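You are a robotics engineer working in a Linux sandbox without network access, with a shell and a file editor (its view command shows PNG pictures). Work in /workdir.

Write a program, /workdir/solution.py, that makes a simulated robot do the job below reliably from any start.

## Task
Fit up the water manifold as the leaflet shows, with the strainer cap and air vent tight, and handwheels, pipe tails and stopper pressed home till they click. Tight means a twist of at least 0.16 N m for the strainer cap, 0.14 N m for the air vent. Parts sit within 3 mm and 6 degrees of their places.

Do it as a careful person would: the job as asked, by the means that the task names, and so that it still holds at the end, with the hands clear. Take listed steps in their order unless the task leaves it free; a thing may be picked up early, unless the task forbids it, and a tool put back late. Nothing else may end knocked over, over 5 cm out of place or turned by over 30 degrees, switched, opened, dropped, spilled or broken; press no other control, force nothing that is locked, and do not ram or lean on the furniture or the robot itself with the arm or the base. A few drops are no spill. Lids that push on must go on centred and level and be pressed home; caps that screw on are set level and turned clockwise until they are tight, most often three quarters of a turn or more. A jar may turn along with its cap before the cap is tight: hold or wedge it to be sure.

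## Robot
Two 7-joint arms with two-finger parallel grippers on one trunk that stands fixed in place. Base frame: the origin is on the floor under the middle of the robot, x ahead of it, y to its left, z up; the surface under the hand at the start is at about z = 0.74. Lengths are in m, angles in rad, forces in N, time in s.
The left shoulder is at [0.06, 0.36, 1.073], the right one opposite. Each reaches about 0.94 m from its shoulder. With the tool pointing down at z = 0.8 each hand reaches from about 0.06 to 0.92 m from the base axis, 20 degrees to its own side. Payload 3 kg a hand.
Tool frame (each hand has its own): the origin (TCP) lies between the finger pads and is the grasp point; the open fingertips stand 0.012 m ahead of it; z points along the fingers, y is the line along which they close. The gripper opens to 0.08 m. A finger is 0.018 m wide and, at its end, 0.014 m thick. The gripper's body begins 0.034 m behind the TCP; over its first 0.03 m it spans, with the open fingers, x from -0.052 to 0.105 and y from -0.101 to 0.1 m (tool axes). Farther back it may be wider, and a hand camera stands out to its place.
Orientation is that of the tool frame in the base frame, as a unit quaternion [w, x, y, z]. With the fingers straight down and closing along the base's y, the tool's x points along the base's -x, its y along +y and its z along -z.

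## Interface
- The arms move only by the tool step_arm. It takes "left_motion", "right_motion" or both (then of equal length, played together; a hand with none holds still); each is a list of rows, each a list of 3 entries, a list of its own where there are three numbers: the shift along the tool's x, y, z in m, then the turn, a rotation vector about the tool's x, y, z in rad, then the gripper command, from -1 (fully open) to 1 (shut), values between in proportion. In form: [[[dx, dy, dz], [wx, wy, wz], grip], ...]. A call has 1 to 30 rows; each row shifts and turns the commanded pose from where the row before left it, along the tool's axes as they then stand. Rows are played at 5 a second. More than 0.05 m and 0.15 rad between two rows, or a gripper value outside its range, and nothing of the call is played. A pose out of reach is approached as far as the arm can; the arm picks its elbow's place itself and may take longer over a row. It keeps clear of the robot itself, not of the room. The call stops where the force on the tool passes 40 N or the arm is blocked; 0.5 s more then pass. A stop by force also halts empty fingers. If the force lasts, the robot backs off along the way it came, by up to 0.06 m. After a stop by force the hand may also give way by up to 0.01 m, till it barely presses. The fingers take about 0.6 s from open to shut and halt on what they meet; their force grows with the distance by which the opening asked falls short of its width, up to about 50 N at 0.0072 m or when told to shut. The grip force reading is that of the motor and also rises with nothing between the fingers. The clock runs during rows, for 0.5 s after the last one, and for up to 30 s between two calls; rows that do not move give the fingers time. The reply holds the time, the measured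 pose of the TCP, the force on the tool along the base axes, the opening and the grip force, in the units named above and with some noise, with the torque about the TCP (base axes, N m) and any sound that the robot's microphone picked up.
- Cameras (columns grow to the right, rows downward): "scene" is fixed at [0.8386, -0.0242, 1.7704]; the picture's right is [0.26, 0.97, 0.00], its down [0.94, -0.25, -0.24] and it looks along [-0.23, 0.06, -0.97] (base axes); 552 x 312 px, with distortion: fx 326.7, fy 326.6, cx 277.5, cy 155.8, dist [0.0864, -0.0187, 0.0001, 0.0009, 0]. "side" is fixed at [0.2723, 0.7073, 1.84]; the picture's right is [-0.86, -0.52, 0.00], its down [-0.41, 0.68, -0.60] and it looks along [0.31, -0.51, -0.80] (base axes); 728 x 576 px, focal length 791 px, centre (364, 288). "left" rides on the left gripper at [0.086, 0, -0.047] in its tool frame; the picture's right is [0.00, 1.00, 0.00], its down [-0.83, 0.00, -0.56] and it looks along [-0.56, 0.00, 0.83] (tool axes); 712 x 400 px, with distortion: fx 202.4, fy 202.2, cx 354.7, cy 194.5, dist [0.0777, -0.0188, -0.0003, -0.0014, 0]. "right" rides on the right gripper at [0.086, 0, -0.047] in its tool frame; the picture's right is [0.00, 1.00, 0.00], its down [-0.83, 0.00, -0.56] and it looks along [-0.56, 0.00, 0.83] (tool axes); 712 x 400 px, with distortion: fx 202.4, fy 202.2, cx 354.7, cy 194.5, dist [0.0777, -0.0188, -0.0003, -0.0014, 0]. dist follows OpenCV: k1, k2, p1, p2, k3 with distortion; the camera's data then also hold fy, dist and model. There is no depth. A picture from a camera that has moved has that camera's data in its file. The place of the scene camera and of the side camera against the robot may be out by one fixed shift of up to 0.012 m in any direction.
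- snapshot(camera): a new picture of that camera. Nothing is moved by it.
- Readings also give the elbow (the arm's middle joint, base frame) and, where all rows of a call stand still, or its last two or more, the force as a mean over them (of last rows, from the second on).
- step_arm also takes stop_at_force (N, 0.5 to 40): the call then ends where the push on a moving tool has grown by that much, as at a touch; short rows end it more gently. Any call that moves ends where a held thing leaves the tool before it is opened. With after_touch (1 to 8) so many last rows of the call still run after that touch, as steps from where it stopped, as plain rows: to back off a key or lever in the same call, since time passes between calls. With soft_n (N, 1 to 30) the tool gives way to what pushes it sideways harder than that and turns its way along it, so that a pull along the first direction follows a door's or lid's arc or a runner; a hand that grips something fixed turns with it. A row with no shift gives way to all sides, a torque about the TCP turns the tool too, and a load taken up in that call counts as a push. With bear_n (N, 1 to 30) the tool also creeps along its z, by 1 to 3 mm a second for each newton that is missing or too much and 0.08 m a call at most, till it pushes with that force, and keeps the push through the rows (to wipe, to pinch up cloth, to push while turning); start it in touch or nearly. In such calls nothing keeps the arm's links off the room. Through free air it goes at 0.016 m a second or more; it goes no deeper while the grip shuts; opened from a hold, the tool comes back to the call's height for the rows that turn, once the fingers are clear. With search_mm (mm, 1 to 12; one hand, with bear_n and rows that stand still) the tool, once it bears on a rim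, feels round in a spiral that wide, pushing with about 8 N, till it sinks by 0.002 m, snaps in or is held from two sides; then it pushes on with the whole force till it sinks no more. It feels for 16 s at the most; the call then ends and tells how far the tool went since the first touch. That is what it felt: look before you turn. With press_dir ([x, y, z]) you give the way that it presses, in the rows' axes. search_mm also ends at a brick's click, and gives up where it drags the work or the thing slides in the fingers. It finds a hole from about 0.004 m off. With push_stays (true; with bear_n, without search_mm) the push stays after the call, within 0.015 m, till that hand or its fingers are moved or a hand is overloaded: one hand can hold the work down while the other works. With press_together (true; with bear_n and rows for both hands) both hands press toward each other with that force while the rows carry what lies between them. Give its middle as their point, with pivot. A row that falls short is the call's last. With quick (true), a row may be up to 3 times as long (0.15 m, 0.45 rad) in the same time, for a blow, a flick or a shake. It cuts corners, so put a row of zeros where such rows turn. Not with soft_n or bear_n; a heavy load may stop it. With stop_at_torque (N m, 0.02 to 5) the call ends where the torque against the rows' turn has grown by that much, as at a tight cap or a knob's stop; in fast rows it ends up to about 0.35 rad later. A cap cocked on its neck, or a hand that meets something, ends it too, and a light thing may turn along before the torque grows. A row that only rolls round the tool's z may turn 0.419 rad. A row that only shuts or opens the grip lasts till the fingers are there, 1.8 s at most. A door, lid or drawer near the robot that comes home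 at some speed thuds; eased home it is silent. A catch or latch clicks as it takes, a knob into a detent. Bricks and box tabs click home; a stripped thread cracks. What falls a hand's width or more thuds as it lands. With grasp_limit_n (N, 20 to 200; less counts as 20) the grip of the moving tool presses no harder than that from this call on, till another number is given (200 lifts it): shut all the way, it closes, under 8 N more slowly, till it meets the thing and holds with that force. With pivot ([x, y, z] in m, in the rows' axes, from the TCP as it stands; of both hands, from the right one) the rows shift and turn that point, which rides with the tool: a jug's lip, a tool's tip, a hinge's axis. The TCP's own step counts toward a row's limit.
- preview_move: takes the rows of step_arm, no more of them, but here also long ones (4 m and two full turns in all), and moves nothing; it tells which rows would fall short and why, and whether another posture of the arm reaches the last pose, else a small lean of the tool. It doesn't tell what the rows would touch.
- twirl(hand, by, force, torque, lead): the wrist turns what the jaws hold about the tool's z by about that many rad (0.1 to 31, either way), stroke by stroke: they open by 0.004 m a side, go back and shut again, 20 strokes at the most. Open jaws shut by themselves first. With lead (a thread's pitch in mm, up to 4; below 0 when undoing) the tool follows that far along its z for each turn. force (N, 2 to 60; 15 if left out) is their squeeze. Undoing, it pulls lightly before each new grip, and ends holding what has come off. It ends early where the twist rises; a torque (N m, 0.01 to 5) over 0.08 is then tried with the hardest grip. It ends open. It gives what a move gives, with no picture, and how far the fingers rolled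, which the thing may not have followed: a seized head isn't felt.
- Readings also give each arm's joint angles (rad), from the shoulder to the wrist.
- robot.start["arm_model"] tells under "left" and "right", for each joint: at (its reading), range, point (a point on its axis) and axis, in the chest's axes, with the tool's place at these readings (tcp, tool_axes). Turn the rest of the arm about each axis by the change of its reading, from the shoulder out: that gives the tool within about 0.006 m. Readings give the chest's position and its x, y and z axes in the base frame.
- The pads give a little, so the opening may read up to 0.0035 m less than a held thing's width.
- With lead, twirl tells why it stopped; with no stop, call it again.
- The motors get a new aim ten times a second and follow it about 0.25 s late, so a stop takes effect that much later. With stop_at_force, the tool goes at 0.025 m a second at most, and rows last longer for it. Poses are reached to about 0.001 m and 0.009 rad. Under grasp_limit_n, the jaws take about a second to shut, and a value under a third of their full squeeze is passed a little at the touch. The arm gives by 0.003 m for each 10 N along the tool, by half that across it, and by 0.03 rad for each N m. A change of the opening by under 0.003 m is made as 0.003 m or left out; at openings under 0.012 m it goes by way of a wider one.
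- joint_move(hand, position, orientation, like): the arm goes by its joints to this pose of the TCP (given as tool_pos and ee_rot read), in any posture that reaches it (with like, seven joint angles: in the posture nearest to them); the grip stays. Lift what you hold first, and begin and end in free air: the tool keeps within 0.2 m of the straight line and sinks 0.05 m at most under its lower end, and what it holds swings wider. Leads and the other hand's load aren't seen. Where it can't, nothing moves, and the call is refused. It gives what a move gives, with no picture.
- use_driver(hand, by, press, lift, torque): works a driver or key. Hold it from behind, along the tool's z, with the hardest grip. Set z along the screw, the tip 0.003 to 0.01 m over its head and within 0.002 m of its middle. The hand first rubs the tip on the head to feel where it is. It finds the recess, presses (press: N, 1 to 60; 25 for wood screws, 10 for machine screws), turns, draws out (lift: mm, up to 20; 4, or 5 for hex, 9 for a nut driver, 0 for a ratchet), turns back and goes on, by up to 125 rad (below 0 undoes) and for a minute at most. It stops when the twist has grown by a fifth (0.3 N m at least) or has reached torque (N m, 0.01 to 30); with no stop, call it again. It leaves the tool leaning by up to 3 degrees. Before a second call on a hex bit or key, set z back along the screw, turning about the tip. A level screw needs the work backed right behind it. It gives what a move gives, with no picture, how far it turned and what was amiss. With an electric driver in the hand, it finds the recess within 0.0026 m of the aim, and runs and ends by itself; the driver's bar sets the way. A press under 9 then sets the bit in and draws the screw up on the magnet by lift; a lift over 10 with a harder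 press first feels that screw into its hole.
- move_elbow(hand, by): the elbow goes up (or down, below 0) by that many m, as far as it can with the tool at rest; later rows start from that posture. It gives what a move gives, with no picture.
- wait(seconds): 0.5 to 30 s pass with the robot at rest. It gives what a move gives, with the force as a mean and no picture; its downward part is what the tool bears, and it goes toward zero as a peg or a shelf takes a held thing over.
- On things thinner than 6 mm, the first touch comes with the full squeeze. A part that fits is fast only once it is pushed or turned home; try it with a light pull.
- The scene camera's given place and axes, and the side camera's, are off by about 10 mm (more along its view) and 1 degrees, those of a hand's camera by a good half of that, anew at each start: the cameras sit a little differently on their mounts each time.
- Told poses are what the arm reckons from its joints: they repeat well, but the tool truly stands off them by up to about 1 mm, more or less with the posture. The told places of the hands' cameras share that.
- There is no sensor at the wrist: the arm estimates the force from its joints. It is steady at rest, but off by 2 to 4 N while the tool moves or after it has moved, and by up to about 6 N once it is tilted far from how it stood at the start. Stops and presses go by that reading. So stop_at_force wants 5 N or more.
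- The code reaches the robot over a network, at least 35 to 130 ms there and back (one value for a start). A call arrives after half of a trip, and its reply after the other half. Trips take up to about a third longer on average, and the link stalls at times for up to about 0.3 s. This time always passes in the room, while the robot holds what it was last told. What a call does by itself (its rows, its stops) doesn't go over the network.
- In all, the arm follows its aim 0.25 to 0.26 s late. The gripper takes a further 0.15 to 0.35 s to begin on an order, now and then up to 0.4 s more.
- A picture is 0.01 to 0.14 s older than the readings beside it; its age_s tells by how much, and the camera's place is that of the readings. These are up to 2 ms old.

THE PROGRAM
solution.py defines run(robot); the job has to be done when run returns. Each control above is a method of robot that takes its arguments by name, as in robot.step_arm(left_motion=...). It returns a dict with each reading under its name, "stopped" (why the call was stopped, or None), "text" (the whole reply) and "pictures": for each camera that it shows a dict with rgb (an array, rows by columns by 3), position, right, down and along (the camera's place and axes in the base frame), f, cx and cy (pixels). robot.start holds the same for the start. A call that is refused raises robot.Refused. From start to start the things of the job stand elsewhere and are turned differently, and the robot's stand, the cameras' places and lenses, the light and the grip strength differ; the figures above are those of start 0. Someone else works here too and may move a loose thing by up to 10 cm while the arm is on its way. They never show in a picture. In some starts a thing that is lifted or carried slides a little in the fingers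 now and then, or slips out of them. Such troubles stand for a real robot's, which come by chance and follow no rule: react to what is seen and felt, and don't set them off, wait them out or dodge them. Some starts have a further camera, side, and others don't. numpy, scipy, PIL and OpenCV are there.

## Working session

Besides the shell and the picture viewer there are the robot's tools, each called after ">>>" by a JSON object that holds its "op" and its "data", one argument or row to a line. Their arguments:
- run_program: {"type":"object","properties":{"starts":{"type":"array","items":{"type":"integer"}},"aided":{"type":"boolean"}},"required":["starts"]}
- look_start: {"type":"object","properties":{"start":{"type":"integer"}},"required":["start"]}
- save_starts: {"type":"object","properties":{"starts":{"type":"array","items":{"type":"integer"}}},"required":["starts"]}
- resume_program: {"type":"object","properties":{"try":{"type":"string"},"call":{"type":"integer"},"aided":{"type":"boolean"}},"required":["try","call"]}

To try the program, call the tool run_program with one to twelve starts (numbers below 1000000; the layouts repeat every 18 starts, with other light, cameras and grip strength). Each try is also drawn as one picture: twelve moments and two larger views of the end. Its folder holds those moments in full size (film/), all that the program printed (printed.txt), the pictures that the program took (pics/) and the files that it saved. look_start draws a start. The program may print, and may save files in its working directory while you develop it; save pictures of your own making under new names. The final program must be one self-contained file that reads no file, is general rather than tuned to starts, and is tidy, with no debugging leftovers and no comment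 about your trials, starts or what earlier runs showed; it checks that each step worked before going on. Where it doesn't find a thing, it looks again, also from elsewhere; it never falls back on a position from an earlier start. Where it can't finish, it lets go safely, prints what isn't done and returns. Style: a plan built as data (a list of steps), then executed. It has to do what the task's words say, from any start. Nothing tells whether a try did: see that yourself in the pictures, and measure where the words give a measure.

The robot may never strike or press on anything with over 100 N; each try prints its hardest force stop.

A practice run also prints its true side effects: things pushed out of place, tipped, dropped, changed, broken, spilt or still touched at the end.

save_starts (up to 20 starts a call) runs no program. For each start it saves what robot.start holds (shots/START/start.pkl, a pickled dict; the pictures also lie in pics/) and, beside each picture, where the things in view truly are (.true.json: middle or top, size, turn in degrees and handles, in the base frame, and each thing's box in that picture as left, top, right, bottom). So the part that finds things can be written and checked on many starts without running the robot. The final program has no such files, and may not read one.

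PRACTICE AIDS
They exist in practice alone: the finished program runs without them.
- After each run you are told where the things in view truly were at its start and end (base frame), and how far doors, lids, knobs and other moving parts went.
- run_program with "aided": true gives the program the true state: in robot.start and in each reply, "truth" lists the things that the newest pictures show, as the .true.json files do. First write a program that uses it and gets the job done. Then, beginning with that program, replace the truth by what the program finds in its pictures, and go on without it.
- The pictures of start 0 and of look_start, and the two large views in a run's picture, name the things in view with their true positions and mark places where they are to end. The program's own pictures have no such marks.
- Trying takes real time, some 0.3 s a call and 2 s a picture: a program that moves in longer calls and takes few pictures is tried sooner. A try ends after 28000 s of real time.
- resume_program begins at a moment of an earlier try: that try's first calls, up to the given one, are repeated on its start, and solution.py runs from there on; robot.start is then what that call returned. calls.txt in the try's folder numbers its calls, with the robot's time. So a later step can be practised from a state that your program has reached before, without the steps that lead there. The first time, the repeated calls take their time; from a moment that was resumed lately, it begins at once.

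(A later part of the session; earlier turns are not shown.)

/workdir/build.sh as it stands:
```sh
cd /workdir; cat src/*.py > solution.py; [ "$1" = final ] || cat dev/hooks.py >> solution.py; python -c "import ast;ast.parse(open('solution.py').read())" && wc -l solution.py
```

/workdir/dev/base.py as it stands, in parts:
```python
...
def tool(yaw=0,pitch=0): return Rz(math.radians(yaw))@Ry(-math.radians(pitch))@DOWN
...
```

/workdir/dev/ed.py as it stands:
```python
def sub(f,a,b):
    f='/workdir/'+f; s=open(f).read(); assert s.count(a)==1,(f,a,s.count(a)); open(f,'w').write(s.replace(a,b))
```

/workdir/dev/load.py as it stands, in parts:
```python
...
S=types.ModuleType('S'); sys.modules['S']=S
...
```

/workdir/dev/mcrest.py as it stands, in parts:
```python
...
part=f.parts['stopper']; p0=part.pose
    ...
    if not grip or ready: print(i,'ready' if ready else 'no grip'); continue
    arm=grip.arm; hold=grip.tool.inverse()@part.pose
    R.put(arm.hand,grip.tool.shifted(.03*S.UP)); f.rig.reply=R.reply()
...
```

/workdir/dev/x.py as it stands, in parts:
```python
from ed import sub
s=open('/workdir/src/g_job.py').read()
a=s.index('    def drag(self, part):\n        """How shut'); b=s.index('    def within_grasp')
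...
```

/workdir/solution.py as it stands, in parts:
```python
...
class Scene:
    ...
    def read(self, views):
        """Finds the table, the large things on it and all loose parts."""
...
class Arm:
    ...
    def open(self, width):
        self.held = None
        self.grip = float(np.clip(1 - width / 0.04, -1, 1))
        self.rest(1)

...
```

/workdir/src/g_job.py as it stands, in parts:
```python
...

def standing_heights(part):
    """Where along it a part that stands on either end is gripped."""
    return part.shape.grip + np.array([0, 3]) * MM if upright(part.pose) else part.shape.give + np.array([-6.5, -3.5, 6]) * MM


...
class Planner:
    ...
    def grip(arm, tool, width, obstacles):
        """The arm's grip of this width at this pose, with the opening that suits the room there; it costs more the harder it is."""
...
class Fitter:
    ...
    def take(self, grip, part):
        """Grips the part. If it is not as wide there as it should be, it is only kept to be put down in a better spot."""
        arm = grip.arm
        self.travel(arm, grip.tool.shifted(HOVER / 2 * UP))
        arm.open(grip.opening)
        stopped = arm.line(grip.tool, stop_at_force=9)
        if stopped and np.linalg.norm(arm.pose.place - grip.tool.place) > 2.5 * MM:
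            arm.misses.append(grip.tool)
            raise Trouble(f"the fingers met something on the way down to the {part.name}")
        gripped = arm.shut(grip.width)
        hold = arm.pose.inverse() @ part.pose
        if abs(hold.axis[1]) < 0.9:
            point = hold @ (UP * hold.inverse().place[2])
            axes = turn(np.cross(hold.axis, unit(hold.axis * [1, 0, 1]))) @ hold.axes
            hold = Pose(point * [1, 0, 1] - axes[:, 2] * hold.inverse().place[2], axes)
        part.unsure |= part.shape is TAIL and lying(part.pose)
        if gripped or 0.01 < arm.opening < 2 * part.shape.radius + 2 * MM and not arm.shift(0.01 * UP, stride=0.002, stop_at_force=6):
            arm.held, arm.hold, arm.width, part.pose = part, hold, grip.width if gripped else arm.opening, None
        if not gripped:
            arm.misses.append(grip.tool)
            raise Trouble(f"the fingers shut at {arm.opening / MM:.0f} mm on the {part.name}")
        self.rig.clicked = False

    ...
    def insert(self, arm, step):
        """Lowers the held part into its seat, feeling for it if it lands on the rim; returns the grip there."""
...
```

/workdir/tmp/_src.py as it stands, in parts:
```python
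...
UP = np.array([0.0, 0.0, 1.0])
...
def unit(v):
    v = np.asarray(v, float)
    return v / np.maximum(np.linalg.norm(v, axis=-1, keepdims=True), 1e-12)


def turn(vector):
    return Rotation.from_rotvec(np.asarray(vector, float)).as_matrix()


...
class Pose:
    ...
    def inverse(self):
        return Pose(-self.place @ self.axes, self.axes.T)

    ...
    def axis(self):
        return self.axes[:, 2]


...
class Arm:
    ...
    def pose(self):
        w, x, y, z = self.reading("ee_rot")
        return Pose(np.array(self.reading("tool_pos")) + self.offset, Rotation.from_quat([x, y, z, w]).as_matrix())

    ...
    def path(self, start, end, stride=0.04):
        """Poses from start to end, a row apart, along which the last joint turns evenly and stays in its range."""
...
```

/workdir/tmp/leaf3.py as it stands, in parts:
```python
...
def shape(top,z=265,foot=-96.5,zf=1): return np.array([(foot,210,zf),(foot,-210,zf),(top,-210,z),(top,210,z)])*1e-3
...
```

View /workdir/runs/071_start315/film.png

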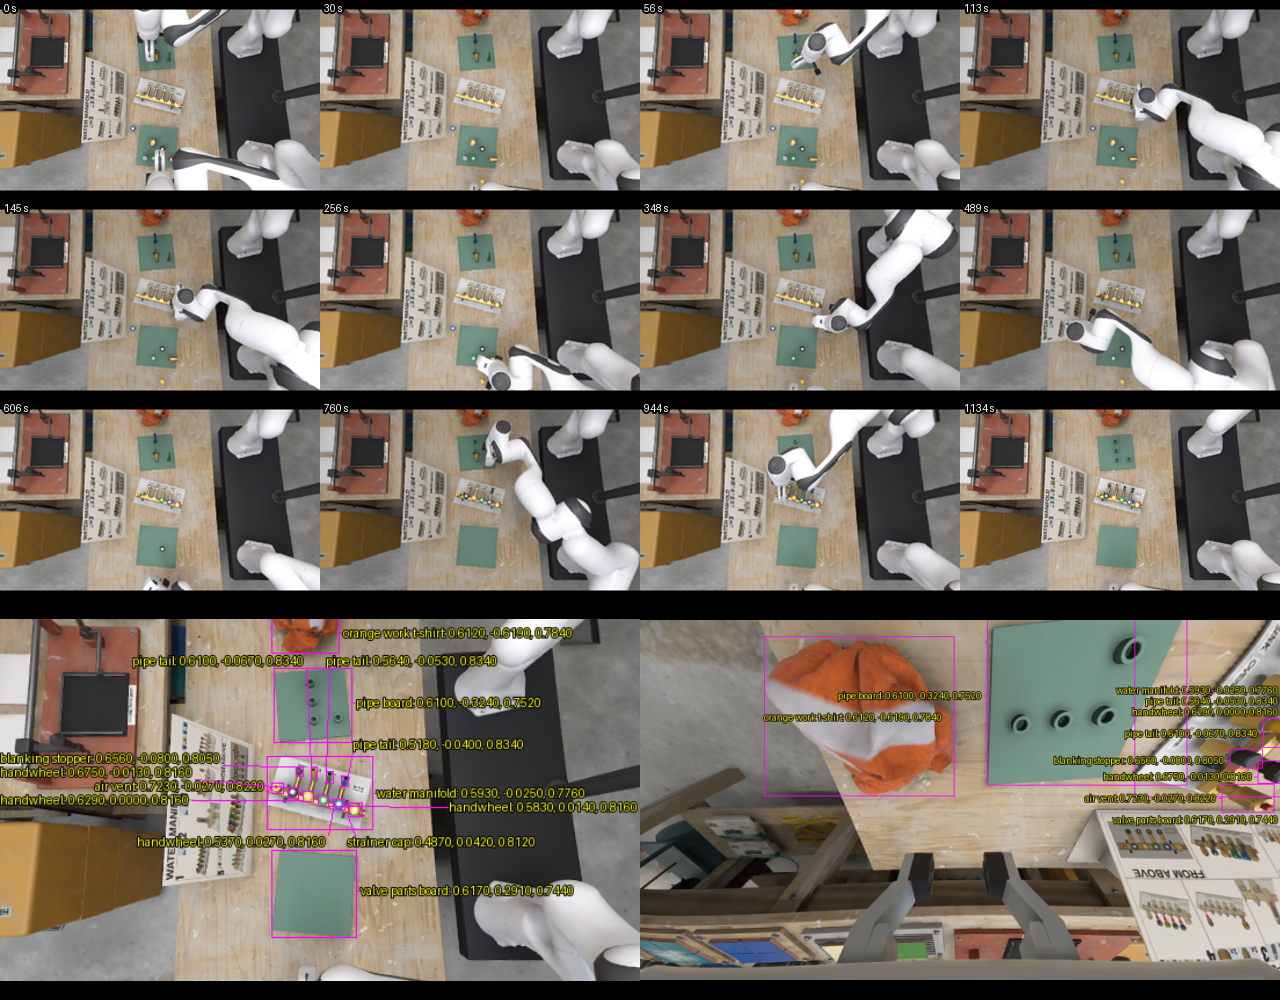

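```bash
cd /workdir; python - <<'EOF'
import sys; sys.path.insert(0,'dev')
from ed import sub
f='src/g_job.py'
sub(f,'''        hold = arm.pose.inverse() @ part.pose
        if abs(hold.axis[1]) < 0.9:
            point = hold @ (UP * hold.inverse().place[2])
            axes = turn(np.cross(hold.axis, unit(hold.axis * [1, 0, 1]))) @ hold.axes
            hold = Pose(point * [1, 0, 1] - axes[:, 2] * hold.inverse().place[2], axes)
''','''        hold = squared(part.shape, arm.pose.inverse() @ part.pose)
''')
sub(f,'''def standing_heights(part):''','''def squared(shape, hold):
    """How a part sits in the tool once the pads have centred it and laid themselves against its side or its ends."""
    height, kept = (hold.inverse().place[2], [1, 0, 1]) if abs(hold.axis[1]) < 0.9 else (shape.length / 2, [0, 1, 0])
    point = hold @ (UP * height)
    axes = turn(np.cross(hold.axis, unit(hold.axis * kept))) @ hold.axes
    return Pose(point * [1, 0, 1] - axes[:, 2] * height, axes)


def standing_heights(part):''')
sub('dev/mcrest.py',"hold=grip.tool.inverse()@part.pose","hold=S.squared(part.shape,grip.tool.inverse()@part.pose)")
EOF
export OMP_NUM_THREADS=1 OPENBLAS_NUM_THREADS=1; (timeout 400 python dev/mcrest.py 27 2 12 > tmp/d1.txt 2>&1 & ONLY="air vent,stopper,blue handwheel" timeout 400 python dev/dry.py 27 22 > tmp/d0.txt 2>&1; wait); cut -c1-200 tmp/d0.txt; cut -c1-120 tmp/d1.txt; bash build.sh final
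```

```text
The manifold is fitted up.
9 |av:L10pLhpR|bh:L|s:R10(5)pRhpL rows 804 looks 18 50s moved 0  vent:67/69 handw:14/68 stopp:58/95 mingap 17
The manifold is fitted up.
4 |av:R19(4)hpL|bh:R10|s:R10(5)pRhpL rows 724 looks 15 40s moved 0  vent:49/78 handw:15/81 stopp:61/101 mingap 19
lying [8.2 0. ] [ 631. -315.  760.] z[-0.89  0.46 -0.02] x[-0.02  0.01  1.  ]
0 ok right cost 5.3 tooltilt 10 parttilt 89.6 hold [ -0. -20.   3.] z[ 0.  1. -0.] x[ 0.17 -0.   -0.99]
1 ok right cost 4.4 tooltilt 10 parttilt 90.1 hold [  0. -20.   5.] z[-0.  1.  0.] x[ 0.17  0.   -0.99]
2 ok right cost 4.8 tooltilt 10 parttilt 90.2 hold [  0. -21.   4.] z[-0.  1.  0.] x[ 0.17  0.   -0.99]
3 ok right cost 5.0 tooltilt 10 parttilt 92.6 hold [  0. -20.   5.] z[-0.  1.  0.] x[ 0.17  0.   -0.99]
4 ok right cost 4.4 tooltilt 10 parttilt 91.6 hold [  0. -20.   5.] z[-0.  1.  0.] x[ 0.17  0.   -0.99]
5 ok right cost 5.9 tooltilt 5 parttilt 97.0 hold [  0. -20.   7.] z[-0.  1.  0.] x[ 0.09  0.   -1.  ]
6 ok right cost 4.2 tooltilt 10 parttilt 91.4 hold [  0. -20.   4.] z[-0.  1.  0.] x[ 0.17  0.   -0.99]
7 ok right cost 4.9 tooltilt 10 parttilt 90.6 hold [  0. -20.   5.] z[-0.  1.  0.] x[ 0.17  0.   -0.99]
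8 ok right cost 5.5 tooltilt 5 parttilt 96.2 hold [  0. -20.   7.] z[-0.  1.  0.] x[ 0.09  0.   -1.  ]
9 ok right cost 4.3 tooltilt 10 parttilt 90.4 hold [  0. -20.   4.] z[-0.  1.  0.] x[ 0.17  0.   -0.99]
10 ok right cost 4.5 tooltilt 10 parttilt 87.0 hold [ -0. -20.   4.] z[ 0.  1. -0.] x[ 0.17 -0.   -0.99]
11 ok right cost 4.6 tooltilt 10 parttilt 97.9 hold [  0. -20.   5.] z[-0.  1.  0.] x[ 0.17  0.   -0.99]
2042 solution.py
```

```bash
cd /workdir && wc -l solution.py && python -c "import ast;ast.parse(open('solution.py').read());print('ok')" && diff <(cat tmp/final_071.py) solution.py; ls
```

```text
2042 solution.py
ok
1297a1298,1305
> def squared(shape, hold):
>     """How a part sits in the tool once the pads have centred it and laid themselves against its side or its ends."""
>     height, kept = (hold.inverse().place[2], [1, 0, 1]) if abs(hold.axis[1]) < 0.9 else (shape.length / 2, [0, 1, 0])
>     point = hold @ (UP * height)
>     axes = turn(np.cross(hold.axis, unit(hold.axis * kept))) @ hold.axes
>     return Pose(point * [1, 0, 1] - axes[:, 2] * height, axes)
> 
> 
1720,1724c1728
<         hold = arm.pose.inverse() @ part.pose
<         if abs(hold.axis[1]) < 0.9:
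<             point = hold @ (UP * hold.inverse().place[2])
<             axes = turn(np.cross(hold.axis, unit(hold.axis * [1, 0, 1]))) @ hold.axes
<             hold = Pose(point * [1, 0, 1] - axes[:, 2] * hold.inverse().place[2], axes)
---
>         hold = squared(part.shape, arm.pose.inverse() @ part.pose)
build.sh
dev
pics
runs
shots
solution.py
src
start0
tmp
```

>>> {"op": "run_program", "data": {
  "starts": [318,319,320,321,322,323,333,328,334,324,325,326],
  "aided": false
}}

```text
start 318: the program ran to its end; ended at 1044 s after 398 calls; force stops 2, the hardest at 42 N; side effects: none; picture: runs/072_start318/film.png
truly, at the start (base frame, m): water manifold middle [0.684, -0.096, 0.776], turned 179.0 degrees; strainer middle [0.757, 0.248, 0.776], turned -88.0 degrees; strainer cap middle [0.723, 0.16, 0.763], turned -82.0 degrees; air vent middle [0.723, 0.1, 0.762], turned 85.0 degrees; handwheel middle [0.832, 0.008, 0.753], turned 67.0 degrees; pipe tail middle [0.705, -0.49, 0.798], turned -90.0 degrees; handwheel middle [0.682, 0.241, 0.761], turned -88.0 degrees; pipe tail middle [0.625, -0.36, 0.798], turned -90.0 degrees; handwheel middle [0.608, 0.265, 0.761], turned 142.0 degrees; pipe tail middle [0.705, -0.36, 0.798], turned -90.0 degrees; handwheel middle [0.655, 0.144, 0.761], turned -34.0 degrees; blanking stopper middle [0.648, -0.479, 0.758], turned 0.0 degrees; valve parts board middle [0.694, 0.181, 0.744], turned -88.0 degrees
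truly, at the end (base frame, m): water manifold middle [0.684, -0.096, 0.776], turned 178.0 degrees; strainer middle [0.802, -0.134, 0.792], turned -89.0 degrees; strainer cap middle [0.803, -0.134, 0.812], turned 147.0 degrees; air vent middle [0.558, -0.127, 0.822], turned 64.0 degrees; handwheel middle [0.751, -0.133, 0.816], turned 84.0 degrees; pipe tail middle [0.753, -0.063, 0.834], turned -91.0 degrees; handwheel middle [0.703, -0.131, 0.816], turned -20.0 degrees; pipe tail middle [0.705, -0.061, 0.834], turned -92.0 degrees; handwheel middle [0.655, -0.13, 0.816], turned -110.0 degrees; pipe tail middle [0.657, -0.06, 0.834], turned -92.0 degrees; handwheel middle [0.607, -0.129, 0.816], turned -36.0 degrees; blanking stopper middle [0.609, -0.059, 0.805], turned -79.0 degrees; pipe board middle [0.705, -0.42, 0.752], turned -90.0 degrees; orange work t-shirt middle [0.662, -0.719, 0.784], its own corners (two of the hem, then the upper outer ends) [[0.67, -0.812, 0.743], [0.644, -0.708, 0.742], [0.791, -0.799, 0.752], [0.603, -0.787, 0.741]], the middle of its top edge [0.694, -0.608, 0.745], 12% lying open; valve parts board middle [0.694, 0.181, 0.744], turned -88.0 degrees
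The manifold is fitted up.

start 319: the program ran to its end; ended at 1272 s after 492 calls; force stops 2, the hardest at 44 N; side effects: none; picture: runs/072_start319/film.png
truly, at the start (base frame, m): water manifold middle [0.609, -0.061, 0.776], turned 4.0 degrees; strainer middle [0.707, 0.309, 0.776], turned -86.0 degrees; strainer cap middle [0.712, 0.239, 0.763], turned -86.0 degrees; air vent middle [0.806, 0.304, 0.754], turned 91.0 degrees; handwheel middle [0.575, 0.238, 0.761], turned -24.0 degrees; pipe tail middle [0.616, -0.446, 0.798], turned -100.0 degrees; handwheel middle [0.654, 0.239, 0.761], turned 132.0 degrees; pipe tail middle [0.559, -0.304, 0.798], turned -100.0 degrees; handwheel middle [0.648, 0.074, 0.753], turned -40.0 degrees; pipe tail middle [0.638, -0.318, 0.798], turned -100.0 degrees; handwheel middle [0.628, 0.304, 0.761], turned 32.0 degrees; blanking stopper middle [0.613, -0.349, 0.759], turned -38.0 degrees; valve parts board middle [0.647, 0.24, 0.744], turned -86.0 degrees; pipe board middle [0.628, -0.377, 0.752], turned -100.0 degrees; leaflet middle [0.892, -0.059, 0.873], turned -89.0 degrees
truly, at the end (base frame, m): water manifold middle [0.609, -0.061, 0.776], turned 4.0 degrees; strainer middle [0.487, -0.034, 0.792], turned -88.0 degrees; strainer cap middle [0.487, -0.034, 0.812], turned -88.0 degrees; air vent middle [0.731, -0.018, 0.822], turned 133.0 degrees; handwheel middle [0.539, -0.031, 0.816], turned 94.0 degrees; pipe tail middle [0.544, -0.101, 0.834], turned -102.0 degrees; handwheel middle [0.587, -0.027, 0.816], turned 127.0 degrees; pipe tail middle [0.591, -0.097, 0.834], turned -103.0 degrees; handwheel middle [0.635, -0.024, 0.816], turned -2.0 degrees; pipe tail middle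 [0.639, -0.094, 0.834], turned -102.0 degrees; handwheel middle [0.682, -0.021, 0.816], turned 15.0 degrees; blanking stopper middle [0.687, -0.091, 0.805], turned -52.0 degrees; orange work t-shirt middle [0.612, -0.669, 0.784], its own corners (two of the hem, then the upper outer ends) [[0.62, -0.762, 0.743], [0.594, -0.658, 0.742], [0.741, -0.749, 0.752], [0.553, -0.737, 0.741]], the middle of its top edge [0.644, -0.558, 0.745], 12% lying open; pipe board middle [0.628, -0.377, 0.752], turned -100.0 degrees; valve parts board middle [0.647, 0.24, 0.744], turned -86.0 degrees
Setback: the air vent is no longer between the fingers; trying again.
Setback: the blue handwheel is no longer between the fingers; trying again.
The manifold is fitted up.

start 320: the program ran to its end; ended at 1257 s after 491 calls; force stops 3, the hardest at 43 N; side effects: none; picture: runs/072_start320/film.png
truly, at the start (base frame, m): water manifold middle [0.628, -0.146, 0.776], turned -7.0 degrees; strainer middle [0.66, 0.216, 0.776], turned 170.0 degrees; strainer cap middle [0.709, 0.161, 0.763], turned -93.0 degrees; air vent middle [0.72, 0.352, 0.754], turned -44.0 degrees; handwheel middle [0.814, 0.035, 0.753], turned -26.0 degrees; pipe tail middle [0.664, -0.515, 0.798], turned -94.0 degrees; handwheel middle [0.66, 0.269, 0.761], turned 11.0 degrees; pipe tail middle [0.594, -0.379, 0.798], turned -94.0 degrees; handwheel middle [0.888, 0.123, 0.753], turned 171.0 degrees; pipe tail middle [0.674, -0.385, 0.798], turned -94.0 degrees; handwheel middle [0.765, 0.198, 0.761], turned 18.0 degrees; blanking stopper middle [0.714, -0.389, 0.759], turned -62.0 degrees; pipe board middle [0.669, -0.445, 0.752], turned -94.0 degrees; valve parts board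 middle [0.705, 0.2, 0.744], turned -90.0 degrees
truly, at the end (base frame, m): water manifold middle [0.628, -0.146, 0.776], turned -7.0 degrees; strainer cap middle [0.513, -0.096, 0.812], turned -94.0 degrees; air vent middle [0.756, -0.126, 0.822], turned 66.0 degrees; handwheel middle [0.565, -0.102, 0.816], turned 132.0 degrees; pipe tail middle [0.556, -0.172, 0.834], turned -97.0 degrees; handwheel middle [0.612, -0.108, 0.816], turned 9.0 degrees; pipe tail middle [0.604, -0.178, 0.834], turned -97.0 degrees; handwheel middle [0.66, -0.114, 0.816], turned 140.0 degrees; pipe tail middle [0.651, -0.184, 0.834], turned -96.0 degrees; handwheel middle [0.708, -0.12, 0.816], turned 147.0 degrees; blanking stopper middle [0.699, -0.19, 0.805], turned -43.0 degrees; pipe board middle [0.669, -0.445, 0.752], turned -94.0 degrees; orange work t-shirt middle [0.662, -0.719, 0.784], its own corners (two of the hem, then the upper outer ends) [[0.67, -0.812, 0.743], [0.644, -0.708, 0.742], [0.791, -0.799, 0.752], [0.603, -0.787, 0.741]], the middle of its top edge [0.694, -0.608, 0.745], 12% lying open; valve parts board middle [0.705, 0.2, 0.744], turned -90.0 degrees
Setback: the fingers met something on the way down to the yellow handwheel; trying again.
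Setback: the fingers cannot get at the stopper; trying again.
The manifold is fitted up.

start 321: the program ran to its end; ended at 1058 s after 430 calls; force stops 2, the hardest at 40 N; side effects: none; picture: runs/072_start321/film.png
truly, at the start (base frame, m): water manifold middle [0.621, -0.037, 0.776], turned 161.0 degrees; strainer middle [0.642, 0.311, 0.776], turned 164.0 degrees; strainer cap middle [0.77, 0.245, 0.763], turned -90.0 degrees; air vent middle [0.729, 0.357, 0.762], turned -1.0 degrees; handwheel middle [0.782, 0.184, 0.761], turned -152.0 degrees; pipe tail middle [0.688, -0.458, 0.798], turned -82.0 degrees; handwheel middle [0.635, 0.255, 0.761], turned -177.0 degrees; pipe tail middle [0.591, -0.341, 0.798], turned -82.0 degrees; handwheel middle [0.693, 0.134, 0.761], turned 180.0 degrees; pipe tail middle [0.67, -0.329, 0.798], turned -82.0 degrees; handwheel middle [0.693, 0.259, 0.761], turned 75.0 degrees; blanking stopper middle [0.616, -0.426, 0.758], turned 3.0 degrees; valve parts board middle [0.705, 0.25, 0.744], turned -90.0 degrees; pipe board middle [0.679, -0.389, 0.752], turned -82.0 degrees
truly, at the end (base frame, m): water manifold middle [0.62, -0.039, 0.776], turned 160.0 degrees; strainer middle [0.721, -0.112, 0.792], turned -122.0 degrees; strainer cap middle [0.721, -0.112, 0.812], turned 91.0 degrees; air vent middle [0.491, -0.03, 0.822], turned 114.0 degrees; handwheel middle [0.672, -0.095, 0.816], turned -153.0 degrees; pipe tail middle [0.696, -0.029, 0.834], turned -82.0 degrees; handwheel middle [0.627, -0.079, 0.816], turned -179.0 degrees; pipe tail middle [0.651, -0.013, 0.834], turned -82.0 degrees; handwheel middle [0.582, -0.063, 0.816], turned 179.0 degrees; pipe tail middle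 [0.605, 0.003, 0.834], turned -83.0 degrees; handwheel middle [0.537, -0.046, 0.816], turned 98.0 degrees; blanking stopper middle [0.56, 0.02, 0.805], turned -68.0 degrees; orange work t-shirt middle [0.662, -0.669, 0.784], its own corners (two of the hem, then the upper outer ends) [[0.67, -0.762, 0.743], [0.644, -0.658, 0.742], [0.791, -0.749, 0.752], [0.603, -0.737, 0.741]], the middle of its top edge [0.694, -0.558, 0.745], 12% lying open; pipe board middle [0.679, -0.389, 0.752], turned -82.0 degrees; valve parts board middle [0.705, 0.25, 0.744], turned -90.0 degrees
Setback: the strainer cap is no longer between the fingers; trying again.
The manifold is fitted up.

start 322: the program ran to its end; ended at 1039 s after 397 calls; force stops 2, the hardest at 43 N; side effects: none; picture: runs/072_start322/film.png
truly, at the start (base frame, m): water manifold middle [0.744, 0.002, 0.776], turned 92.0 degrees; strainer middle [0.745, 0.361, 0.776], turned 141.0 degrees; strainer cap middle [0.663, 0.236, 0.763], turned -63.0 degrees; air vent middle [0.714, 0.534, 0.754], turned 86.0 degrees; handwheel middle [0.592, 0.128, 0.753], turned 125.0 degrees; pipe tail middle [0.705, -0.39, 0.798], turned -90.0 degrees; handwheel middle [0.77, 0.281, 0.761], turned 21.0 degrees; pipe tail middle [0.625, -0.26, 0.798], turned -90.0 degrees; handwheel middle [0.882, 0.291, 0.753], turned 10.0 degrees; pipe tail middle [0.705, -0.26, 0.798], turned -90.0 degrees; handwheel middle [0.65, 0.306, 0.761], turned -73.0 degrees; blanking stopper middle [0.656, -0.329, 0.759], turned 52.0 degrees; valve parts board middle [0.705, 0.3, 0.744], turned -90.0 degrees; pipe board middle [0.705, -0.32, 0.752], turned -90.0 degrees
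truly, at the end (base frame, m): water manifold middle [0.744, 0.002, 0.776], turned 92.0 degrees; strainer middle [0.714, -0.12, 0.792], turned 160.0 degrees; strainer cap middle [0.714, -0.119, 0.812], turned -68.0 degrees; air vent middle [0.703, 0.126, 0.822], turned 59.0 degrees; handwheel middle [0.712, -0.067, 0.816], turned -177.0 degrees; pipe tail middle [0.782, -0.064, 0.834], turned -91.0 degrees; handwheel middle [0.71, -0.019, 0.816], turned -31.0 degrees; pipe tail middle [0.78, -0.016, 0.834], turned 174.0 degrees; handwheel middle [0.708, 0.029, 0.816], turned -178.0 degrees; pipe tail middle [0.777, 0.032, 0.834], turned -100.0 degrees; handwheel middle [0.705, 0.077, 0.816], turned -125.0 degrees; blanking stopper middle [0.775, 0.08, 0.805], turned -92.0 degrees; orange work t-shirt middle [0.662, -0.619, 0.784], its own corners (two of the hem, then the upper outer ends) [[0.67, -0.712, 0.743], [0.644, -0.608, 0.742], [0.791, -0.699, 0.752], [0.603, -0.687, 0.741]], the middle of its top edge [0.694, -0.508, 0.745], 12% lying open; pipe board middle [0.705, -0.32, 0.752], turned -90.0 degrees; valve parts board middle [0.705, 0.3, 0.744], turned -90.0 degrees
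The manifold is fitted up.

start 323: the program ran to its end; ended at 1316 s after 495 calls; force stops 2, the hardest at 42 N; side effects: none; picture: runs/072_start323/film.png
truly, at the start (base frame, m): water manifold middle [0.693, 0.018, 0.776], turned 172.0 degrees; strainer middle [0.82, 0.415, 0.776], turned -90.0 degrees; strainer cap middle [0.82, 0.345, 0.763], turned -90.0 degrees; air vent middle [0.559, 0.277, 0.754], turned -129.0 degrees; handwheel middle [0.943, 0.292, 0.753], turned 149.0 degrees; pipe tail middle [0.714, -0.383, 0.798], turned -90.0 degrees; handwheel middle [0.824, 0.285, 0.761], turned -58.0 degrees; pipe tail middle [0.634, -0.254, 0.798], turned -90.0 degrees; handwheel middle [0.878, 0.507, 0.753], turned -165.0 degrees; pipe tail middle [0.714, -0.253, 0.798], turned -90.0 degrees; handwheel middle [0.692, 0.316, 0.761], turned 102.0 degrees; blanking stopper middle [0.774, -0.294, 0.759], turned 57.0 degrees; pipe board middle [0.714, -0.313, 0.752], turned -90.0 degrees
truly, at the end (base frame, m): water manifold middle [0.672, 0.008, 0.776], turned 175.0 degrees; strainer middle [0.788, -0.036, 0.792], turned -159.0 degrees; strainer cap middle [0.789, -0.037, 0.812], turned -132.0 degrees; air vent middle [0.545, -0.016, 0.822], turned 100.0 degrees; handwheel middle [0.737, -0.033, 0.816], turned 110.0 degrees; pipe tail middle [0.743, 0.037, 0.834], turned -88.0 degrees; handwheel middle [0.689, -0.028, 0.816], turned -59.0 degrees; pipe tail middle [0.695, 0.041, 0.834], turned -52.0 degrees; handwheel middle [0.641, -0.024, 0.816], turned -7.0 degrees; pipe tail middle [0.648, 0.046, 0.834], turned -91.0 degrees; handwheel middle [0.594, -0.02, 0.816], turned -120.0 degrees; blanking stopper middle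 [0.6, 0.05, 0.805], turned -130.0 degrees; orange work t-shirt middle [0.712, -0.568, 0.784], its own corners (two of the hem, then the upper outer ends) [[0.72, -0.662, 0.743], [0.694, -0.558, 0.742], [0.841, -0.649, 0.752], [0.653, -0.637, 0.741]], the middle of its top edge [0.744, -0.458, 0.745], 12% lying open; valve parts board middle [0.755, 0.35, 0.744], turned -90.0 degrees; pipe board middle [0.715, -0.313, 0.752], turned -90.0 degrees
Setback: the blue handwheel is no longer between the fingers; trying again.
Setback: the stopper is no longer between the fingers; trying again.
The manifold is fitted up.

start 333: the program ran to its end; ended at 972 s after 368 calls; force stops 3, the hardest at 44 N; side effects: none; picture: runs/072_start333/film.png
truly, at the start (base frame, m): water manifold middle [0.593, -0.026, 0.776], turned -16.0 degrees; strainer middle [0.689, 0.348, 0.776], turned -96.0 degrees; strainer cap middle [0.642, 0.266, 0.763], turned 69.0 degrees; air vent middle [0.524, 0.367, 0.762], turned 180.0 degrees; handwheel middle [0.766, 0.177, 0.753], turned 41.0 degrees; pipe tail middle [0.615, -0.394, 0.798], turned -86.0 degrees; handwheel middle [0.642, 0.356, 0.761], turned 132.0 degrees; pipe tail middle [0.527, -0.269, 0.798], turned -86.0 degrees; handwheel middle [0.592, 0.488, 0.753], turned 51.0 degrees; pipe tail middle [0.607, -0.264, 0.798], turned -86.0 degrees; handwheel middle [0.587, 0.304, 0.761], turned 64.0 degrees; blanking stopper middle [0.613, -0.306, 0.759], turned -45.0 degrees; valve parts board middle [0.617, 0.291, 0.744], turned -96.0 degrees; pipe board middle [0.611, -0.324, 0.752], turned -86.0 degrees; leaflet middle [0.907, 0.022, 0.873], turned -91.0 degrees
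truly, at the end (base frame, m): water manifold middle [0.592, -0.026, 0.776], turned -16.0 degrees; strainer middle [0.487, 0.041, 0.792], turned -99.0 degrees; strainer cap middle [0.487, 0.041, 0.812], turned 70.0 degrees; air vent middle [0.722, -0.027, 0.822], turned 94.0 degrees; handwheel middle [0.537, 0.027, 0.816], turned 39.0 degrees; pipe tail middle [0.517, -0.041, 0.834], turned -87.0 degrees; handwheel middle [0.583, 0.013, 0.816], turned 130.0 degrees; pipe tail middle [0.563, -0.054, 0.834], turned -61.0 degrees; handwheel middle [0.629, 0.0, 0.816], turned 19.0 degrees; pipe tail middle [0.609, -0.067, 0.834], turned -88.0 degrees; handwheel middle [0.675, -0.014, 0.816], turned 53.0 degrees; blanking stopper middle [0.656, -0.081, 0.805], turned -94.0 degrees; orange work t-shirt middle [0.612, -0.619, 0.784], its own corners (two of the hem, then the upper outer ends) [[0.62, -0.712, 0.743], [0.594, -0.608, 0.742], [0.741, -0.699, 0.752], [0.553, -0.687, 0.741]], the middle of its top edge [0.644, -0.508, 0.745], 12% lying open; pipe board middle [0.61, -0.324, 0.752], turned -86.0 degrees; valve parts board middle [0.617, 0.291, 0.744], turned -96.0 degrees
The manifold is fitted up.

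start 328: the program ran to its end; ended at 949 s after 354 calls; force stops 3, the hardest at 43 N; side effects: none; picture: runs/072_start328/film.png
truly, at the start (base frame, m): water manifold middle [0.594, -0.153, 0.776], turned -168.0 degrees; strainer middle [0.681, 0.091, 0.776], turned -57.0 degrees; strainer cap middle [0.591, 0.213, 0.763], turned 112.0 degrees; air vent middle [0.598, 0.298, 0.754], turned -103.0 degrees; handwheel middle [0.417, 0.03, 0.753], turned 117.0 degrees; pipe tail middle [0.635, -0.548, 0.798], turned -96.0 degrees; handwheel middle [0.646, 0.209, 0.761], turned -86.0 degrees; pipe tail middle [0.569, -0.411, 0.798], turned -96.0 degrees; handwheel middle [0.627, 0.033, 0.761], turned 45.0 degrees; pipe tail middle [0.649, -0.419, 0.798], turned -96.0 degrees; handwheel middle [0.6, 0.108, 0.761], turned 118.0 degrees; blanking stopper middle [0.611, -0.498, 0.759], turned -18.0 degrees; valve parts board middle [0.659, 0.15, 0.744], turned -86.0 degrees; pipe board middle [0.643, -0.479, 0.752], turned -96.0 degrees; leaflet middle [0.921, -0.187, 0.873], turned -90.0 degrees
truly, at the end (base frame, m): water manifold middle [0.594, -0.153, 0.776], turned -169.0 degrees; strainer middle [0.718, -0.164, 0.792], turned -60.0 degrees; strainer cap middle [0.719, -0.164, 0.812], turned 111.0 degrees; air vent middle [0.479, -0.212, 0.822], turned -120.0 degrees; handwheel middle [0.668, -0.174, 0.816], turned 97.0 degrees; pipe tail middle [0.654, -0.105, 0.834], turned -98.0 degrees; handwheel middle [0.621, -0.183, 0.816], turned 12.0 degrees; pipe tail middle [0.607, -0.115, 0.834], turned -100.0 degrees; handwheel middle [0.574, -0.193, 0.816], turned 44.0 degrees; pipe tail middle [0.56, -0.124, 0.834],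 turned -100.0 degrees; handwheel middle [0.527, -0.202, 0.816], turned 117.0 degrees; blanking stopper middle [0.513, -0.133, 0.805], turned -131.0 degrees; pipe board middle [0.643, -0.479, 0.752], turned -96.0 degrees; orange work t-shirt middle [0.612, -0.769, 0.784], its own corners (two of the hem, then the upper outer ends) [[0.62, -0.862, 0.743], [0.594, -0.758, 0.742], [0.741, -0.849, 0.752], [0.553, -0.837, 0.741]], the middle of its top edge [0.644, -0.658, 0.745], 12% lying open; valve parts board middle [0.66, 0.15, 0.744], turned -86.0 degrees
The manifold is fitted up.

start 334: the program ran to its end; ended at 908 s after 343 calls; force stops 4, the hardest at 43 N; side effects: none; picture: runs/072_start334/film.png
truly, at the start (base frame, m): water manifold middle [0.683, -0.063, 0.776], turned -89.0 degrees; strainer middle [0.769, 0.301, 0.776], turned 36.0 degrees; strainer cap middle [0.77, 0.211, 0.763], turned -114.0 degrees; air vent middle [0.749, 0.137, 0.762], turned 31.0 degrees; handwheel middle [0.604, 0.161, 0.761], turned -147.0 degrees; pipe tail middle [0.702, -0.442, 0.798], turned -87.0 degrees; handwheel middle [0.696, 0.258, 0.761], turned 1.0 degrees; pipe tail middle [0.615, -0.317, 0.798], turned -87.0 degrees; handwheel middle [0.719, 0.427, 0.753], turned 36.0 degrees; pipe tail middle [0.694, -0.312, 0.798], turned -87.0 degrees; handwheel middle [0.639, 0.27, 0.761], turned -14.0 degrees; blanking stopper middle [0.745, -0.435, 0.759], turned 71.0 degrees; valve parts board middle [0.705, 0.25, 0.744], turned -90.0 degrees; pipe board middle [0.698, -0.372, 0.752], turned -87.0 degrees
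truly, at the end (base frame, m): water manifold middle [0.682, -0.063, 0.776], turned -89.0 degrees; strainer middle [0.715, 0.057, 0.792], turned 26.0 degrees; strainer cap middle [0.715, 0.057, 0.812], turned -116.0 degrees; air vent middle [0.719, -0.187, 0.822], turned 91.0 degrees; handwheel middle [0.716, 0.005, 0.816], turned -60.0 degrees; pipe tail middle [0.646, 0.004, 0.834], turned -87.0 degrees; handwheel middle [0.717, -0.043, 0.816], turned -51.0 degrees; pipe tail middle [0.647, -0.044, 0.834], turned -127.0 degrees; handwheel middle [0.718, -0.09, 0.816], turned 65.0 degrees; pipe tail middle [0.648, -0.092, 0.834], turned -127.0 degrees; handwheel middle [0.718, -0.138, 0.816], turned 34.0 degrees; blanking stopper middle [0.648, -0.14, 0.805], turned -139.0 degrees; orange work t-shirt middle [0.662, -0.668, 0.784], its own corners (two of the hem, then the upper outer ends) [[0.67, -0.762, 0.743], [0.644, -0.658, 0.742], [0.791, -0.749, 0.752], [0.603, -0.737, 0.741]], the middle of its top edge [0.694, -0.558, 0.745], 12% lying open; pipe board middle [0.698, -0.372, 0.752], turned -87.0 degrees; valve parts board middle [0.705, 0.25, 0.744], turned -90.0 degrees
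The manifold is fitted up.

start 324: the program ran to its end; ended at 1064 s after 409 calls; force stops 1, the hardest at 44 N; side effects: none; picture: runs/072_start324/film.png
truly, at the start (base frame, m): water manifold middle [0.77, -0.012, 0.776], turned 98.0 degrees; strainer middle [0.808, 0.264, 0.776], turned -117.0 degrees; strainer cap middle [0.731, 0.248, 0.763], turned -21.0 degrees; air vent middle [0.64, 0.332, 0.762], turned -91.0 degrees; handwheel middle [0.858, 0.231, 0.761], turned -133.0 degrees; pipe tail middle [0.755, -0.39, 0.798], turned -90.0 degrees; handwheel middle [0.722, 0.345, 0.761], turned 88.0 degrees; pipe tail middle [0.675, -0.26, 0.798], turned -90.0 degrees; handwheel middle [0.653, 0.381, 0.761], turned -148.0 degrees; pipe tail middle [0.755, -0.26, 0.798], turned -90.0 degrees; handwheel middle [0.823, 0.32, 0.761], turned -47.0 degrees; blanking stopper middle [0.693, -0.358, 0.758], turned 12.0 degrees; pipe board middle [0.755, -0.32, 0.752], turned -90.0 degrees; valve parts board middle [0.755, 0.315, 0.744], turned -96.0 degrees
truly, at the end (base frame, m): water manifold middle [0.77, -0.012, 0.776], turned 98.0 degrees; strainer middle [0.752, -0.135, 0.792], turned -109.0 degrees; strainer cap middle [0.752, -0.135, 0.812], turned -27.0 degrees; air vent middle [0.719, 0.107, 0.822], turned 111.0 degrees; handwheel middle [0.745, -0.084, 0.816], turned -155.0 degrees; pipe tail middle [0.814, -0.074, 0.834], turned -101.0 degrees; handwheel middle [0.738, -0.036, 0.816], turned 96.0 degrees; pipe tail middle [0.808, -0.027, 0.834], turned 179.0 degrees; handwheel middle [0.732, 0.011, 0.816], turned -149.0 degrees; pipe tail middle [0.801, 0.021, 0.834], turned -162.0 degrees; handwheel middle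 [0.725, 0.059, 0.816], turned -86.0 degrees; blanking stopper middle [0.795, 0.068, 0.805], turned -50.0 degrees; orange work t-shirt middle [0.712, -0.618, 0.784], its own corners (two of the hem, then the upper outer ends) [[0.72, -0.712, 0.743], [0.694, -0.608, 0.742], [0.841, -0.699, 0.752], [0.653, -0.687, 0.741]], the middle of its top edge [0.744, -0.508, 0.745], 12% lying open; pipe board middle [0.755, -0.32, 0.752], turned -90.0 degrees; valve parts board middle [0.755, 0.315, 0.744], turned -96.0 degrees
Setback: the fingers shut at 0 mm on the black handwheel; trying again.
The manifold is fitted up.

start 325: the program ran to its end; ended at 1308 s after 528 calls; force stops 2, the hardest at 40 N; side effects: none; picture: runs/072_start325/film.png
truly, at the start (base frame, m): water manifold middle [0.659, -0.146, 0.776], turned -9.0 degrees; strainer middle [0.734, 0.236, 0.776], turned -83.0 degrees; strainer cap middle [0.742, 0.167, 0.763], turned -83.0 degrees; air vent middle [0.807, 0.299, 0.754], turned 118.0 degrees; handwheel middle [0.584, -0.021, 0.753], turned 85.0 degrees; pipe tail middle [0.69, -0.497, 0.798], turned -94.0 degrees; handwheel middle [0.686, 0.218, 0.761], turned 26.0 degrees; pipe tail middle [0.62, -0.362, 0.798], turned -94.0 degrees; handwheel middle [0.739, 0.374, 0.753], turned -78.0 degrees; pipe tail middle [0.7, -0.368, 0.798], turned -94.0 degrees; handwheel middle [0.649, 0.147, 0.761], turned 102.0 degrees; blanking stopper middle [0.645, -0.465, 0.759], turned 24.0 degrees; valve parts board middle [0.677, 0.164, 0.744], turned -83.0 degrees; pipe board middle [0.695, -0.427, 0.752], turned -94.0 degrees
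truly, at the end (base frame, m): water manifold middle [0.66, -0.146, 0.776], turned -9.0 degrees; strainer middle [0.546, -0.094, 0.792], turned -84.0 degrees; strainer cap middle [0.546, -0.093, 0.812], turned -82.0 degrees; air vent middle [0.789, -0.13, 0.822], turned 156.0 degrees; handwheel middle [0.598, -0.101, 0.816], turned 56.0 degrees; pipe tail middle [0.587, -0.17, 0.834], turned -95.0 degrees; handwheel middle [0.645, -0.108, 0.816], turned 24.0 degrees; pipe tail middle [0.635, -0.177, 0.834], turned -93.0 degrees; handwheel middle [0.693, -0.115, 0.816], turned -51.0 degrees; pipe tail middle [0.682, -0.185, 0.834], turned -86.0 degrees; handwheel middle [0.74, -0.123, 0.816], turned 90.0 degrees; blanking stopper middle [0.729, -0.192, 0.805], turned 65.0 degrees; pipe board middle [0.695, -0.427, 0.752], turned -94.0 degrees; orange work t-shirt middle [0.662, -0.718, 0.784], its own corners (two of the hem, then the upper outer ends) [[0.67, -0.812, 0.743], [0.644, -0.708, 0.742], [0.791, -0.799, 0.752], [0.603, -0.787, 0.741]], the middle of its top edge [0.694, -0.608, 0.745], 12% lying open; valve parts board middle [0.677, 0.163, 0.744], turned -83.0 degrees
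Setback: the air vent is no longer between the fingers; trying again.
Setback: the stopper is no longer between the fingers; trying again.
Setback: the stopper is no longer between the fingers; trying again.
The manifold is fitted up.

start 326: the program ran to its end; ended at 859 s after 334 calls; force stops 3, the hardest at 44 N; side effects: none; picture: runs/072_start326/film.png
truly, at the start (base frame, m): water manifold middle [0.568, -0.051, 0.776], turned -4.0 degrees; strainer middle [0.651, 0.263, 0.776], turned -18.0 degrees; strainer cap middle [0.709, 0.258, 0.763], turned 160.0 degrees; air vent middle [0.627, 0.134, 0.762], turned 160.0 degrees; handwheel middle [0.481, 0.1, 0.753], turned 86.0 degrees; pipe tail middle [0.665, -0.45, 0.798], turned -81.0 degrees; handwheel middle [0.64, 0.305, 0.761], turned -91.0 degrees; pipe tail middle [0.565, -0.335, 0.798], turned -81.0 degrees; handwheel middle [0.769, 0.296, 0.761], turned 143.0 degrees; pipe tail middle [0.644, -0.322, 0.798], turned -81.0 degrees; handwheel middle [0.695, 0.194, 0.761], turned -118.0 degrees; blanking stopper middle [0.612, -0.41, 0.759], turned 69.0 degrees; pipe board middle [0.653, -0.381, 0.752], turned -81.0 degrees; valve parts board middle [0.65, 0.245, 0.744], turned -91.0 degrees
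truly, at the end (base frame, m): water manifold middle [0.567, -0.051, 0.776], turned -4.0 degrees; strainer middle [0.45, -0.009, 0.792], turned -20.0 degrees; strainer cap middle [0.45, -0.008, 0.812], turned 161.0 degrees; air vent middle [0.694, -0.025, 0.822], turned 143.0 degrees; handwheel middle [0.502, -0.011, 0.816], turned 74.0 degrees; pipe tail middle [0.497, -0.081, 0.834], turned -81.0 degrees; handwheel middle [0.55, -0.015, 0.816], turned -93.0 degrees; pipe tail middle [0.545, -0.085, 0.834], turned -120.0 degrees; handwheel middle [0.597, -0.018, 0.816], turned 141.0 degrees; pipe tail middle [0.593, -0.088, 0.834], turned -80.0 degrees; handwheel middle [0.645, -0.021, 0.816], turned -120.0 degrees; blanking stopper middle [0.641, -0.091, 0.805], turned -83.0 degrees; orange work t-shirt middle [0.612, -0.668, 0.784], its own corners (two of the hem, then the upper outer ends) [[0.62, -0.762, 0.743], [0.594, -0.658, 0.742], [0.741, -0.749, 0.752], [0.553, -0.737, 0.741]], the middle of its top edge [0.644, -0.558, 0.745], 12% lying open; pipe board middle [0.653, -0.381, 0.752], turned -81.0 degrees; valve parts board middle [0.65, 0.245, 0.744], turned -91.0 degrees
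The manifold is fitted up.
```

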